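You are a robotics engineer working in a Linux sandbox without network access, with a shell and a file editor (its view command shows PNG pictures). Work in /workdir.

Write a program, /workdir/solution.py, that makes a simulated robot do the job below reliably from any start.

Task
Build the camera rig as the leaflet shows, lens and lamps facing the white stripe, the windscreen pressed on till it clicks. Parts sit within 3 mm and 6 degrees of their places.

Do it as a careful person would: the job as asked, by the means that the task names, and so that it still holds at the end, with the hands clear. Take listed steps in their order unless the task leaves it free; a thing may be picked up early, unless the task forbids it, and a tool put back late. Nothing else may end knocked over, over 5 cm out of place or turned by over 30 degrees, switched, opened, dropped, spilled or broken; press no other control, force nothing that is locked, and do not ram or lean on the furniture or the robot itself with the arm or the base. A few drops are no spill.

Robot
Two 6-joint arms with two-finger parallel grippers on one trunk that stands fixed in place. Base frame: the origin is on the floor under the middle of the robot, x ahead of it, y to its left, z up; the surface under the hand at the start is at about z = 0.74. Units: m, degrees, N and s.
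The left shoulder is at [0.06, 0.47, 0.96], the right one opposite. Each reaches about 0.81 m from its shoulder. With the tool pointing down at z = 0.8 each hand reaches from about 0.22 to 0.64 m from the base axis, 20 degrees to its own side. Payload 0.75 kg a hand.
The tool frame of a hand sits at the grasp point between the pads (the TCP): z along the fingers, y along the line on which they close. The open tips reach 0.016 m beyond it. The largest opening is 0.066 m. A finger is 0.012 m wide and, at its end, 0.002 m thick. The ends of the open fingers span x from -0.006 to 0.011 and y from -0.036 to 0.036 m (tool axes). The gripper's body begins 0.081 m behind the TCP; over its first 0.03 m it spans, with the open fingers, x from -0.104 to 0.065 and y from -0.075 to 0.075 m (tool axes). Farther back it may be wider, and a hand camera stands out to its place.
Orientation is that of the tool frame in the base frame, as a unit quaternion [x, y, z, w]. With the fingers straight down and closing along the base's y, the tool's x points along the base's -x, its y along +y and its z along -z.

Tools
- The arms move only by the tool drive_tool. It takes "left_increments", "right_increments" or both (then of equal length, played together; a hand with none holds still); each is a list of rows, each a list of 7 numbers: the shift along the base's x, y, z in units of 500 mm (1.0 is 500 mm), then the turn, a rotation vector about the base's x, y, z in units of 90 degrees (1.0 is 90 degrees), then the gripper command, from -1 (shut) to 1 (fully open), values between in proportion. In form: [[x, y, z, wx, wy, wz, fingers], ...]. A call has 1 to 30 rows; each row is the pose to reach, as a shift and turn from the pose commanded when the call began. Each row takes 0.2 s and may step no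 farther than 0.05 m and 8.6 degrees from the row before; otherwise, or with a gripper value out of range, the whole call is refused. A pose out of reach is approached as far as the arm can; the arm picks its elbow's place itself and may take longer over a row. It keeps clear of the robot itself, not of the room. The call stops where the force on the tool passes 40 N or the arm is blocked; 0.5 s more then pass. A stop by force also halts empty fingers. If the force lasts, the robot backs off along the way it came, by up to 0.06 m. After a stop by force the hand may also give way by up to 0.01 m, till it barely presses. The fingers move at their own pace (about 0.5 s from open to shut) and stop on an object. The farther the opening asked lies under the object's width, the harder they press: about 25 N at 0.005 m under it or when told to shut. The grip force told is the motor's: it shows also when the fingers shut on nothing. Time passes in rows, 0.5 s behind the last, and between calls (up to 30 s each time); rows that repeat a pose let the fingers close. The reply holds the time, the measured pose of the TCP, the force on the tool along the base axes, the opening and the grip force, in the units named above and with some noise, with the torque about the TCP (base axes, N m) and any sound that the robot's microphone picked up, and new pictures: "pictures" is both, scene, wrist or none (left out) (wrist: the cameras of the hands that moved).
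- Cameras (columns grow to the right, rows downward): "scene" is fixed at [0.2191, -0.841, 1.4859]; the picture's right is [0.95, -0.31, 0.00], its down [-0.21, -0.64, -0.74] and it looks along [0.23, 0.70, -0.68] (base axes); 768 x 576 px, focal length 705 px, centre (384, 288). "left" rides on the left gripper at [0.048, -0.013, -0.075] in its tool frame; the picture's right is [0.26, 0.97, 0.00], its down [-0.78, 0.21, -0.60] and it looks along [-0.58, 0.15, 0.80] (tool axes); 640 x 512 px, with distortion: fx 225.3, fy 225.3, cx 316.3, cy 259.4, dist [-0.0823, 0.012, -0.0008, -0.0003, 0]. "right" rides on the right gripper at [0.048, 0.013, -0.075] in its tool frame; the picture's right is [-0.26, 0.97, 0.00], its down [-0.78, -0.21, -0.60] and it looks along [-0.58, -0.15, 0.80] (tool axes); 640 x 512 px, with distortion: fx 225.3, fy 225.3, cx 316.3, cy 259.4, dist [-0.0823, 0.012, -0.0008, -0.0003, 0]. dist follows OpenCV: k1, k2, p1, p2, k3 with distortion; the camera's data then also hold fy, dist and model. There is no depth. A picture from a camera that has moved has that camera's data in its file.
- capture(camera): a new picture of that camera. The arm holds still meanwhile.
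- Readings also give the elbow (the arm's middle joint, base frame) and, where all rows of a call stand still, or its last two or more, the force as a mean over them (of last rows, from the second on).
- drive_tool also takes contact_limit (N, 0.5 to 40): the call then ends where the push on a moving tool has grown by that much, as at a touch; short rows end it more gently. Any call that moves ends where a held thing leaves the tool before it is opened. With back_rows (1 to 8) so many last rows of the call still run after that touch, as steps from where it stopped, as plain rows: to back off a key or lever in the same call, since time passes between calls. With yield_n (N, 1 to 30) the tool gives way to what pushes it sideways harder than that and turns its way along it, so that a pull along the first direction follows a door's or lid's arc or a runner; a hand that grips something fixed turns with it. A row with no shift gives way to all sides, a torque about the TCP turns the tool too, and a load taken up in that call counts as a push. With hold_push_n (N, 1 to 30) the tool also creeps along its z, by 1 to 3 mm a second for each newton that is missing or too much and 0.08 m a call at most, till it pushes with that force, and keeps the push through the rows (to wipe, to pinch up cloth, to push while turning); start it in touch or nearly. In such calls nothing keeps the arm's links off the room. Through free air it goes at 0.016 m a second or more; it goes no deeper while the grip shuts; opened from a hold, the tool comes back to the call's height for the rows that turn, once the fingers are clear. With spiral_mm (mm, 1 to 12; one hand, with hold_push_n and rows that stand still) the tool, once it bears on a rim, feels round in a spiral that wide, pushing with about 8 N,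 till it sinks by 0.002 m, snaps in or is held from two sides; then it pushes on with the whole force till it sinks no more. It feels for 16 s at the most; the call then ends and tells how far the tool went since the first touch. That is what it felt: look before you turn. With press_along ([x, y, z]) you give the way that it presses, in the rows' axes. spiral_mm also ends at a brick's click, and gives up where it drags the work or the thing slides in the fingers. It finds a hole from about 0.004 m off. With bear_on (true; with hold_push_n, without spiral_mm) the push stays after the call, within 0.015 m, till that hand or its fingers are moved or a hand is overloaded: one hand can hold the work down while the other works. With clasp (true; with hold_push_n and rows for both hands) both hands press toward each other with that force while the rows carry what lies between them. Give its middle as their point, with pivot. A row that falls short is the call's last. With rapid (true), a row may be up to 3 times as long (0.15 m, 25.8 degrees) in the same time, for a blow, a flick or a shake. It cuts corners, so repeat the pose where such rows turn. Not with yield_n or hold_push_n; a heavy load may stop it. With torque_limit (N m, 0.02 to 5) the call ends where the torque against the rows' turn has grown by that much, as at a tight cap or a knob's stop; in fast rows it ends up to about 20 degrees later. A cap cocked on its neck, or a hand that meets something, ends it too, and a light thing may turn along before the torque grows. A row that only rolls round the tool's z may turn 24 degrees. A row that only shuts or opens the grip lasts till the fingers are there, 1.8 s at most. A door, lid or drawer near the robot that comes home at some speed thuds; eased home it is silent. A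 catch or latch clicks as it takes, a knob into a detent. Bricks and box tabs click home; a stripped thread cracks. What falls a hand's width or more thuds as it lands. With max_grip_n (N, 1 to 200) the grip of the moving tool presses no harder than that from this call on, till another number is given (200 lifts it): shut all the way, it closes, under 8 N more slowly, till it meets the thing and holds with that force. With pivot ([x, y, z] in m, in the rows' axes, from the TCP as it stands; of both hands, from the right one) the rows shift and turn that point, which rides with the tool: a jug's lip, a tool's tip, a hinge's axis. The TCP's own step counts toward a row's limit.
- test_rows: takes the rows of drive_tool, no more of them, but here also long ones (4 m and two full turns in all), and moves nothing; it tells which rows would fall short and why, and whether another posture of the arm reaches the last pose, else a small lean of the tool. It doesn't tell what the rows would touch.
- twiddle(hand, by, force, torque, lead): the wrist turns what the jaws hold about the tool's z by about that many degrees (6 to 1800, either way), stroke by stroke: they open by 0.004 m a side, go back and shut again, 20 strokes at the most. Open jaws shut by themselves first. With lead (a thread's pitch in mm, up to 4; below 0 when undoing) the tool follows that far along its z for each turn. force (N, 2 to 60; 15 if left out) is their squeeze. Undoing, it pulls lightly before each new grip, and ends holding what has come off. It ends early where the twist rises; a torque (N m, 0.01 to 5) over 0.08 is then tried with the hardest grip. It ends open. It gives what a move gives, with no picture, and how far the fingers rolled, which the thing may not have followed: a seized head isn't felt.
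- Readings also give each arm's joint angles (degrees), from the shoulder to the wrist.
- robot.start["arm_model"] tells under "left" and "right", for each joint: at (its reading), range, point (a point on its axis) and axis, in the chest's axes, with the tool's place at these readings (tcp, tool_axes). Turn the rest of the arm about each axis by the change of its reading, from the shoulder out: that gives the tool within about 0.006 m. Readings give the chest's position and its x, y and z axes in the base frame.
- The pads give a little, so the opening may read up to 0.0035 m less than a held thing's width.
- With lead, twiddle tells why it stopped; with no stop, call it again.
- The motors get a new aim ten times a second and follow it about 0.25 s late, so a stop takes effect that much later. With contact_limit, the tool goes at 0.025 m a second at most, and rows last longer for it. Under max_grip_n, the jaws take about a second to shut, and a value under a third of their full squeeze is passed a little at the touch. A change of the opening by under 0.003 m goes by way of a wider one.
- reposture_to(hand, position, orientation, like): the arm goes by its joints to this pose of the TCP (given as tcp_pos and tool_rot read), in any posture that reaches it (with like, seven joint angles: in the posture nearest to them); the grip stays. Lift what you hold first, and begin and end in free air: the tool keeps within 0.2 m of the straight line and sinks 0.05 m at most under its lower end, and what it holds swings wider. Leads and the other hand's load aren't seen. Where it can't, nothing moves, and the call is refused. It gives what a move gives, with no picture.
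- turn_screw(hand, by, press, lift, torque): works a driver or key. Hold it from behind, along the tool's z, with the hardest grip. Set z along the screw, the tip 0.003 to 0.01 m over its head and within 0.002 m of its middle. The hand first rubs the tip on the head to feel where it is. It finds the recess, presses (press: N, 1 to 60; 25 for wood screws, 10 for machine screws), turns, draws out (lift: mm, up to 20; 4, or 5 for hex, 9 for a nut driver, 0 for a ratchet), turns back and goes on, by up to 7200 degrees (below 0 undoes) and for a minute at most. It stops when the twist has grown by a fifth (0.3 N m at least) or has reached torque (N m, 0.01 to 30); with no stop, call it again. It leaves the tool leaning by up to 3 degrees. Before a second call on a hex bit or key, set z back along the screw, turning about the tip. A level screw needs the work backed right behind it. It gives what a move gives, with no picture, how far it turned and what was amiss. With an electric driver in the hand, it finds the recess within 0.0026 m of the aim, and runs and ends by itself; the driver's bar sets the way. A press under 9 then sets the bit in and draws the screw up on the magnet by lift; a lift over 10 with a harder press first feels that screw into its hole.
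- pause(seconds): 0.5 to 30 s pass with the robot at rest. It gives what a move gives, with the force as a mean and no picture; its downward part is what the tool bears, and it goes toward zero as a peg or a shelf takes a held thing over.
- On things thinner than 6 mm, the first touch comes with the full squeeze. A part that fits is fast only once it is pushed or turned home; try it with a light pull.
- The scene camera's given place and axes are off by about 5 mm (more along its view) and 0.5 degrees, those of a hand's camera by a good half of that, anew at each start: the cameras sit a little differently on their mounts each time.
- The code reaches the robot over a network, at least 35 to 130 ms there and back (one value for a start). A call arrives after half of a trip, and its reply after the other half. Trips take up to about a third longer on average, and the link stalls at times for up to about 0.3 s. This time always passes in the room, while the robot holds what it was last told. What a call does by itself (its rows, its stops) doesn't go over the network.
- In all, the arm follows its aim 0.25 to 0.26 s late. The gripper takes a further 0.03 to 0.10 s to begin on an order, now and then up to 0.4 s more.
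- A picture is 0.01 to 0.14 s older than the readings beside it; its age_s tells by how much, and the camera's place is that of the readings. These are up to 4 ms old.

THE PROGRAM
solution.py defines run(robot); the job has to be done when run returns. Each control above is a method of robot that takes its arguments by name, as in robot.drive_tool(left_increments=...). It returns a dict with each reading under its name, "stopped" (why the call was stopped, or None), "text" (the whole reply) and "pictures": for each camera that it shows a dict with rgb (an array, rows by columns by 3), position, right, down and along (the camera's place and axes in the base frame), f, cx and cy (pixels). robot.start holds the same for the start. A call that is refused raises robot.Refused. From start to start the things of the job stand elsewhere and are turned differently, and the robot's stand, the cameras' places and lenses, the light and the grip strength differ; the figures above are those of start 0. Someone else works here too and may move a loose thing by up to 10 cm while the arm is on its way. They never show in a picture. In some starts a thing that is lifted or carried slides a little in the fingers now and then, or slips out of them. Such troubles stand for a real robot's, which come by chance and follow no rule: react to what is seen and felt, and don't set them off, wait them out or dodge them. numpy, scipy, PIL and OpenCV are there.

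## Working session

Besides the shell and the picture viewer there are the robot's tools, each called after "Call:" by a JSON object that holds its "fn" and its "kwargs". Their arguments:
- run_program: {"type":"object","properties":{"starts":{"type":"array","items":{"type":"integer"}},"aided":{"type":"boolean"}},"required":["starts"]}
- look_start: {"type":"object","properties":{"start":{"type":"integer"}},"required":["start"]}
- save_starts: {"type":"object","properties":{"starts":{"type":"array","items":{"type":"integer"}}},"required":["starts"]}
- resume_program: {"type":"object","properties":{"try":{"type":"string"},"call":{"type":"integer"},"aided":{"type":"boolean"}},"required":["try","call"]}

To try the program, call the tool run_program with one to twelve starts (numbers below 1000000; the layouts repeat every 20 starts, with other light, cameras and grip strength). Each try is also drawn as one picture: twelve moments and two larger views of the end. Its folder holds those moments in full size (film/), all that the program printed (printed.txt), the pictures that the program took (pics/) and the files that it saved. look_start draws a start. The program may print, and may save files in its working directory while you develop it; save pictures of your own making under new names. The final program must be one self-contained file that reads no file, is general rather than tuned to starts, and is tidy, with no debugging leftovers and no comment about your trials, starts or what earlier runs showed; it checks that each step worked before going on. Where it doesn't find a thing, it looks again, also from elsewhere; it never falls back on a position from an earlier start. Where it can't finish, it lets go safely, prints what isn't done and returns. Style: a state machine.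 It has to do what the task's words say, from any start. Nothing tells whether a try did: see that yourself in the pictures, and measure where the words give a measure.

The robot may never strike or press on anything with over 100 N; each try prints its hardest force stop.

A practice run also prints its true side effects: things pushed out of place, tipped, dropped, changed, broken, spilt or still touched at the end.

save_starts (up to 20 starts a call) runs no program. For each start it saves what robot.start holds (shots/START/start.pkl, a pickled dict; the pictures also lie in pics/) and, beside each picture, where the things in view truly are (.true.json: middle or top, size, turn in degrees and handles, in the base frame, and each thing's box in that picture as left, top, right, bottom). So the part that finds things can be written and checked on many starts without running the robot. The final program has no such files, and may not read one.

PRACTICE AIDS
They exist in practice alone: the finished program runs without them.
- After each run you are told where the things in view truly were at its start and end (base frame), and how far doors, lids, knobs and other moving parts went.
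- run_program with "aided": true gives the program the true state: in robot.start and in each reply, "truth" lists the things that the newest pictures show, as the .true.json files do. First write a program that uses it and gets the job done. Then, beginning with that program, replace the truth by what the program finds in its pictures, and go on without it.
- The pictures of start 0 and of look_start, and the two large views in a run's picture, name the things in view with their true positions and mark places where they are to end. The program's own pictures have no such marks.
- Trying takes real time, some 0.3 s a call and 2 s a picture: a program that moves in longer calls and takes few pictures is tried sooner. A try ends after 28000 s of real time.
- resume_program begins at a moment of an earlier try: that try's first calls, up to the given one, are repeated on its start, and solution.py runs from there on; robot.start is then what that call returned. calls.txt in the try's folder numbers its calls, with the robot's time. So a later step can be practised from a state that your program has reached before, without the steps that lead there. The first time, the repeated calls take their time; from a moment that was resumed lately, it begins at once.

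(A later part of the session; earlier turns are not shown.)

```bash
cd /workdir && md5sum solution.py final_029.py && wc -l solution.py && ls runs | grep '^029' && ls runs/029_start312 && ls runs/029_start312/film && ls runs/029_start312/pics | tail -12
```

```text
24b6aa01bf7029dde029e78854eebc06  solution.py
24b6aa01bf7029dde029e78854eebc06  final_029.py
2702 solution.py
029_start312
029_start313
029_start314
029_start315
029_start316
029_start317
029_start318
029_start319
029_start321
029_start323
029_start327
029_start330
calls.txt
film
film.png
pics
printed.txt
solution.py
00_0s.png
01_33s.png
02_65s.png
03_90s.png
04_119s.png
05_155s.png
06_206s.png
07_257s.png
08_320s.png
09_398s.png
10_501s.png
11_570s.png
329_right.json
329_right.png
330_right.json
330_right.png
338_right.json
338_right.png
340_scene.json
340_scene.png
341_left.json
341_left.png
341_right.json
341_right.png
```

```bash
cd /workdir && for d in runs/029_start*; do echo "== $d"; tail -25 $d/printed.txt; done | head -150
```

```text
== runs/029_start312
camera: the part has slid in the fingers
The rig is built.
== runs/029_start313
The rig is built.
== runs/029_start314
right lamp: stopped in row 7 (right hand): the held thing left the tool; the commanded pose is now the measured one
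right lamp: the part lies the other way round
The rig is built.
== runs/029_start315
right lamp: the part lies the other way round
The rig is built.
== runs/029_start316
left lamp: the part lies the other way round
The rig is built.
== runs/029_start317
The rig is built.
== runs/029_start318
The rig is built.
== runs/029_start319
left filter: the part has slid in the fingers
The rig is built.
== runs/029_start321
The rig is built.
== runs/029_start323
The rig is built.
== runs/029_start327
The rig is built.
== runs/029_start330
camera battery: stopped in row 7 (left hand): the held thing left the tool; the commanded pose is now the measured one
The rig is built.
```

```bash
cd /workdir && for d in runs/029_start*; do echo "== $d"; tail -14 $d/calls.txt | cut -c1-170; ls $d/pics | grep png | tail -6 | tr '\n' ' '; echo; done | head -120; grep -n "click" solution.py
```

```text
== runs/029_start312
288 547.8 s drive_tool
289 549.1 s drive_tool
290 550.5 s drive_tool
291 551.8 s drive_tool
292 553.0 s drive_tool
293 554.0 s drive_tool
294 555.0 s drive_tool
295 556.1 s drive_tool
296 558.1 s drive_tool
297 561.6 s drive_tool
298 561.7 s capture
299 564.7 s drive_tool
300 567.8 s drive_tool
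301 570.4 s drive_tool
329_right.png 330_right.png 338_right.png 340_scene.png 341_left.png 341_right.png 
== runs/029_start313
302 577.3 s drive_tool
303 578.7 s drive_tool
304 580.1 s drive_tool
305 581.3 s drive_tool
306 582.4 s drive_tool
307 583.6 s drive_tool
308 584.4 s drive_tool
309 585.5 s drive_tool
310 587.3 s drive_tool
311 590.5 s drive_tool
312 590.6 s capture
313 593.5 s drive_tool
314 596.5 s drive_tool
315 599.3 s drive_tool
346_left.png 347_left.png 354_left.png 356_scene.png 357_left.png 357_right.png 
== runs/029_start314
319 574.1 s drive_tool
320 574.8 s drive_tool
321 575.8 s drive_tool
322 577.2 s drive_tool
323 578.3 s drive_tool
324 579.3 s drive_tool
325 580.1 s drive_tool
326 581.7 s drive_tool
327 583.4 s drive_tool
328 587.0 s drive_tool
329 587.0 s capture
330 590.0 s drive_tool
331 593.0 s drive_tool
332 595.6 s drive_tool
358_right.png 359_right.png 370_right.png 372_scene.png 373_left.png 373_right.png 
== runs/029_start315
279 494.9 s drive_tool
280 496.1 s drive_tool
281 497.6 s drive_tool
282 498.7 s drive_tool
283 499.9 s drive_tool
284 500.8 s drive_tool
285 501.6 s drive_tool
286 502.7 s drive_tool
287 504.5 s drive_tool
288 508.2 s drive_tool
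289 508.2 s capture
290 511.2 s drive_tool
291 514.2 s drive_tool
292 516.7 s drive_tool
321_right.png 322_right.png 330_right.png 332_scene.png 333_left.png 333_right.png 
== runs/029_start316
299 617.2 s drive_tool
300 618.2 s drive_tool
301 619.5 s drive_tool
302 620.7 s drive_tool
303 621.9 s drive_tool
304 622.8 s drive_tool
305 623.6 s drive_tool
306 624.8 s drive_tool
307 626.6 s drive_tool
308 630.0 s drive_tool
309 630.1 s capture
310 633.0 s drive_tool
311 636.0 s drive_tool
312 638.7 s drive_tool
338_right.png 339_right.png 351_right.png 354_scene.png 355_left.png 355_right.png 
== runs/029_start317
292 556.4 s drive_tool
293 557.4 s drive_tool
294 558.2 s drive_tool
295 559.4 s drive_tool
296 560.6 s drive_tool
297 561.8 s drive_tool
298 562.6 s drive_tool
299 563.9 s drive_tool
300 565.7 s drive_tool
301 568.8 s drive_tool
302 568.9 s capture
303 571.9 s drive_tool
304 575.0 s drive_tool
305 577.6 s drive_tool
330_right.png 331_right.png 343_right.png 345_scene.png 346_left.png 346_right.png 
== runs/029_start318
319 601.5 s drive_tool
320 602.2 s drive_tool
321 603.2 s drive_tool
322 603.9 s drive_tool
323 604.7 s drive_tool
324 605.8 s drive_tool
325 607.3 s drive_tool
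326 608.3 s drive_tool
327 610.0 s drive_tool
328 613.3 s drive_tool
329 613.4 s capture
330 616.3 s drive_tool
331 619.3 s drive_tool
332 621.9 s drive_tool
357_right.png 367_right.png 370_right.png 372_scene.png 373_left.png 373_right.png 
== runs/029_start319
298 576.7 s drive_tool
299 577.5 s drive_tool
300 578.3 s drive_tool
301 579.5 s drive_tool
302 580.7 s drive_tool
303 581.9 s drive_tool
304 582.7 s drive_tool
2031:        self.heard_click = False
2042:            self.heard_click |= any(word in str(reply.get("heard")) for word in ("snap", "click"))
2148:        self.clicked = self.inspected = False
2432:        if (np.abs(miss) > spread(3.0, 3.0, 3.5, 6, 6, 6)).any() or part.kind == "windscreen" and not self.clicked:
2597:        self.driver.heard_click = False
2619:        """Slides the part down to its seat; the windscreen is pressed on till it clicks."""
2628:            if not self.driver.heard_click and self.miss()[2] > -4 * MM:
2630:        self.clicked = self.driver.heard_click
2631:        if not self.clicked:
2633:            raise Setback("no click")
```

View /workdir/runs/029_start314/film.png

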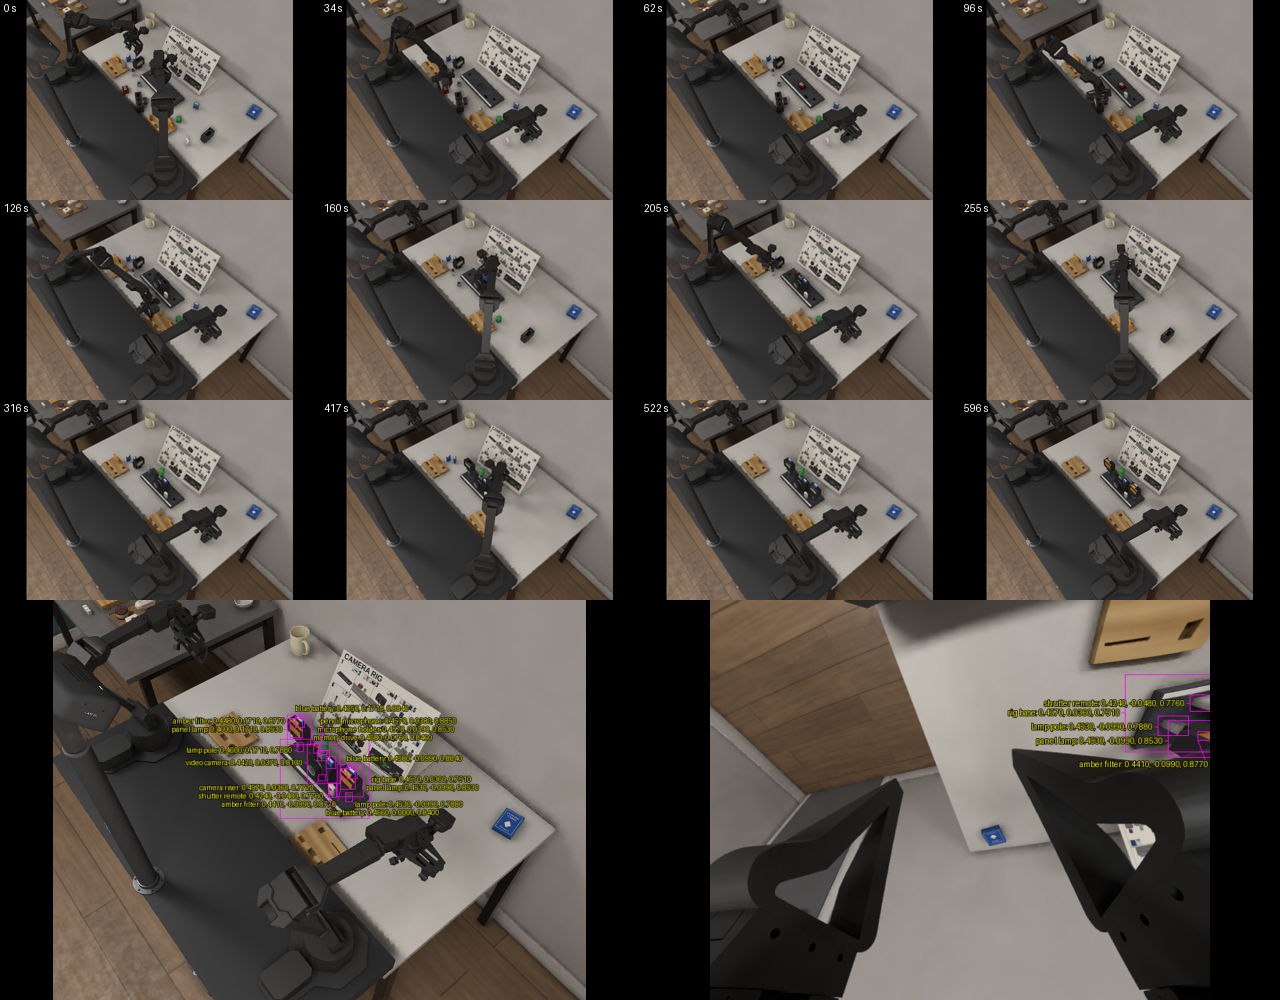

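```bash
cd /workdir && mkdir -p v && cat > /tmp/mont.py <<'E'
import glob,os,json,numpy as np,cv2
ds=sorted(glob.glob('runs/029_start*'))
A=[];B=[]
for d in ds:
    sc=sorted(glob.glob(d+'/pics/*_scene.png'))[-1]
    im=cv2.imread(sc)
    hsv=cv2.cvtColor(im,cv2.COLOR_BGR2HSV)
    m=((hsv[...,0]>50)&(hsv[...,0]<85)&(hsv[...,1]>110)&(hsv[...,2]>40)).astype(np.uint8)
    m[:100]=0;m[400:]=0;m[:,:250]=0;m[:,520:]=0
    n,l,st,c=cv2.connectedComponentsWithStats(m)
    if n>1:
        k=1+np.argmin([np.hypot(c[i][0]-385,c[i][1]-210)+(1000 if st[i,4]<30 else 0) for i in range(1,n)]); cx,cy=c[k].astype(int)
    else: cx,cy=385,210
    cr=im[cy-60:cy+120,cx-90:cx+90]
    cr=cv2.resize(cr,(450,450),interpolation=cv2.INTER_CUBIC)
    cv2.putText(cr,d[-3:],(5,22),0,0.8,(0,255,255),2)
    A.append(cr)
    k=int(os.path.basename(sc)[:3])
    w=[p for p in sorted(glob.glob(d+'/pics/*.png')) if 'scene' not in p and int(os.path.basename(p)[:3])<k][-1]
    wi=cv2.resize(cv2.imread(w),(480,384)); cv2.putText(wi,d[-3:],(5,22),0,0.8,(0,255,255),2); B.append(wi)
cv2.imwrite('v/end_scene_029.png',np.vstack([np.hstack(A[i:i+4]) for i in (0,4,8)]))
cv2.imwrite('v/end_wrist_029.png',np.vstack([np.hstack(B[i:i+4]) for i in (0,4,8)]))
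E
python /tmp/mont.py
```

```text
(no output)
```

View /workdir/v/end_scene_029.png

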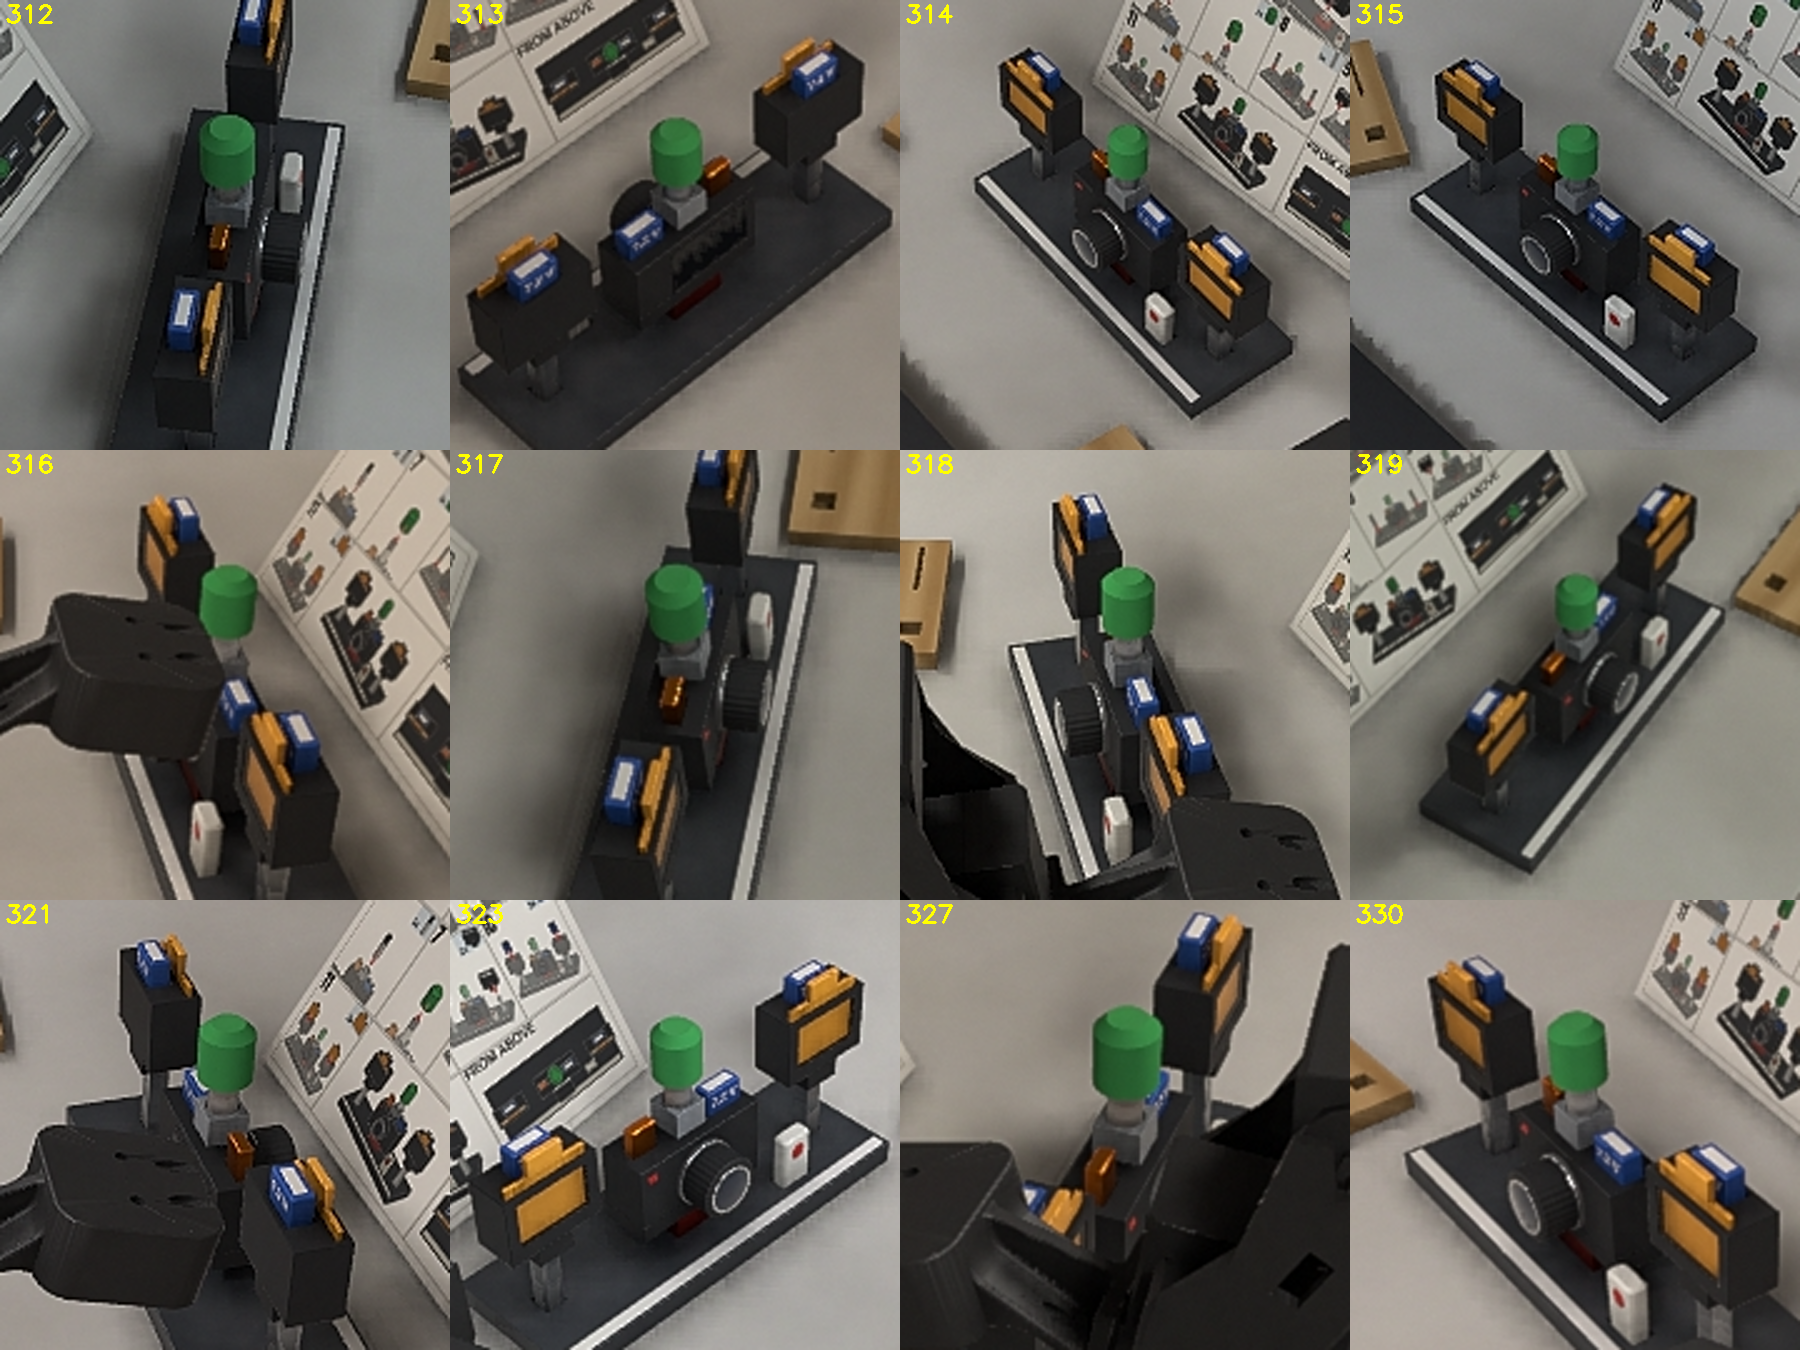

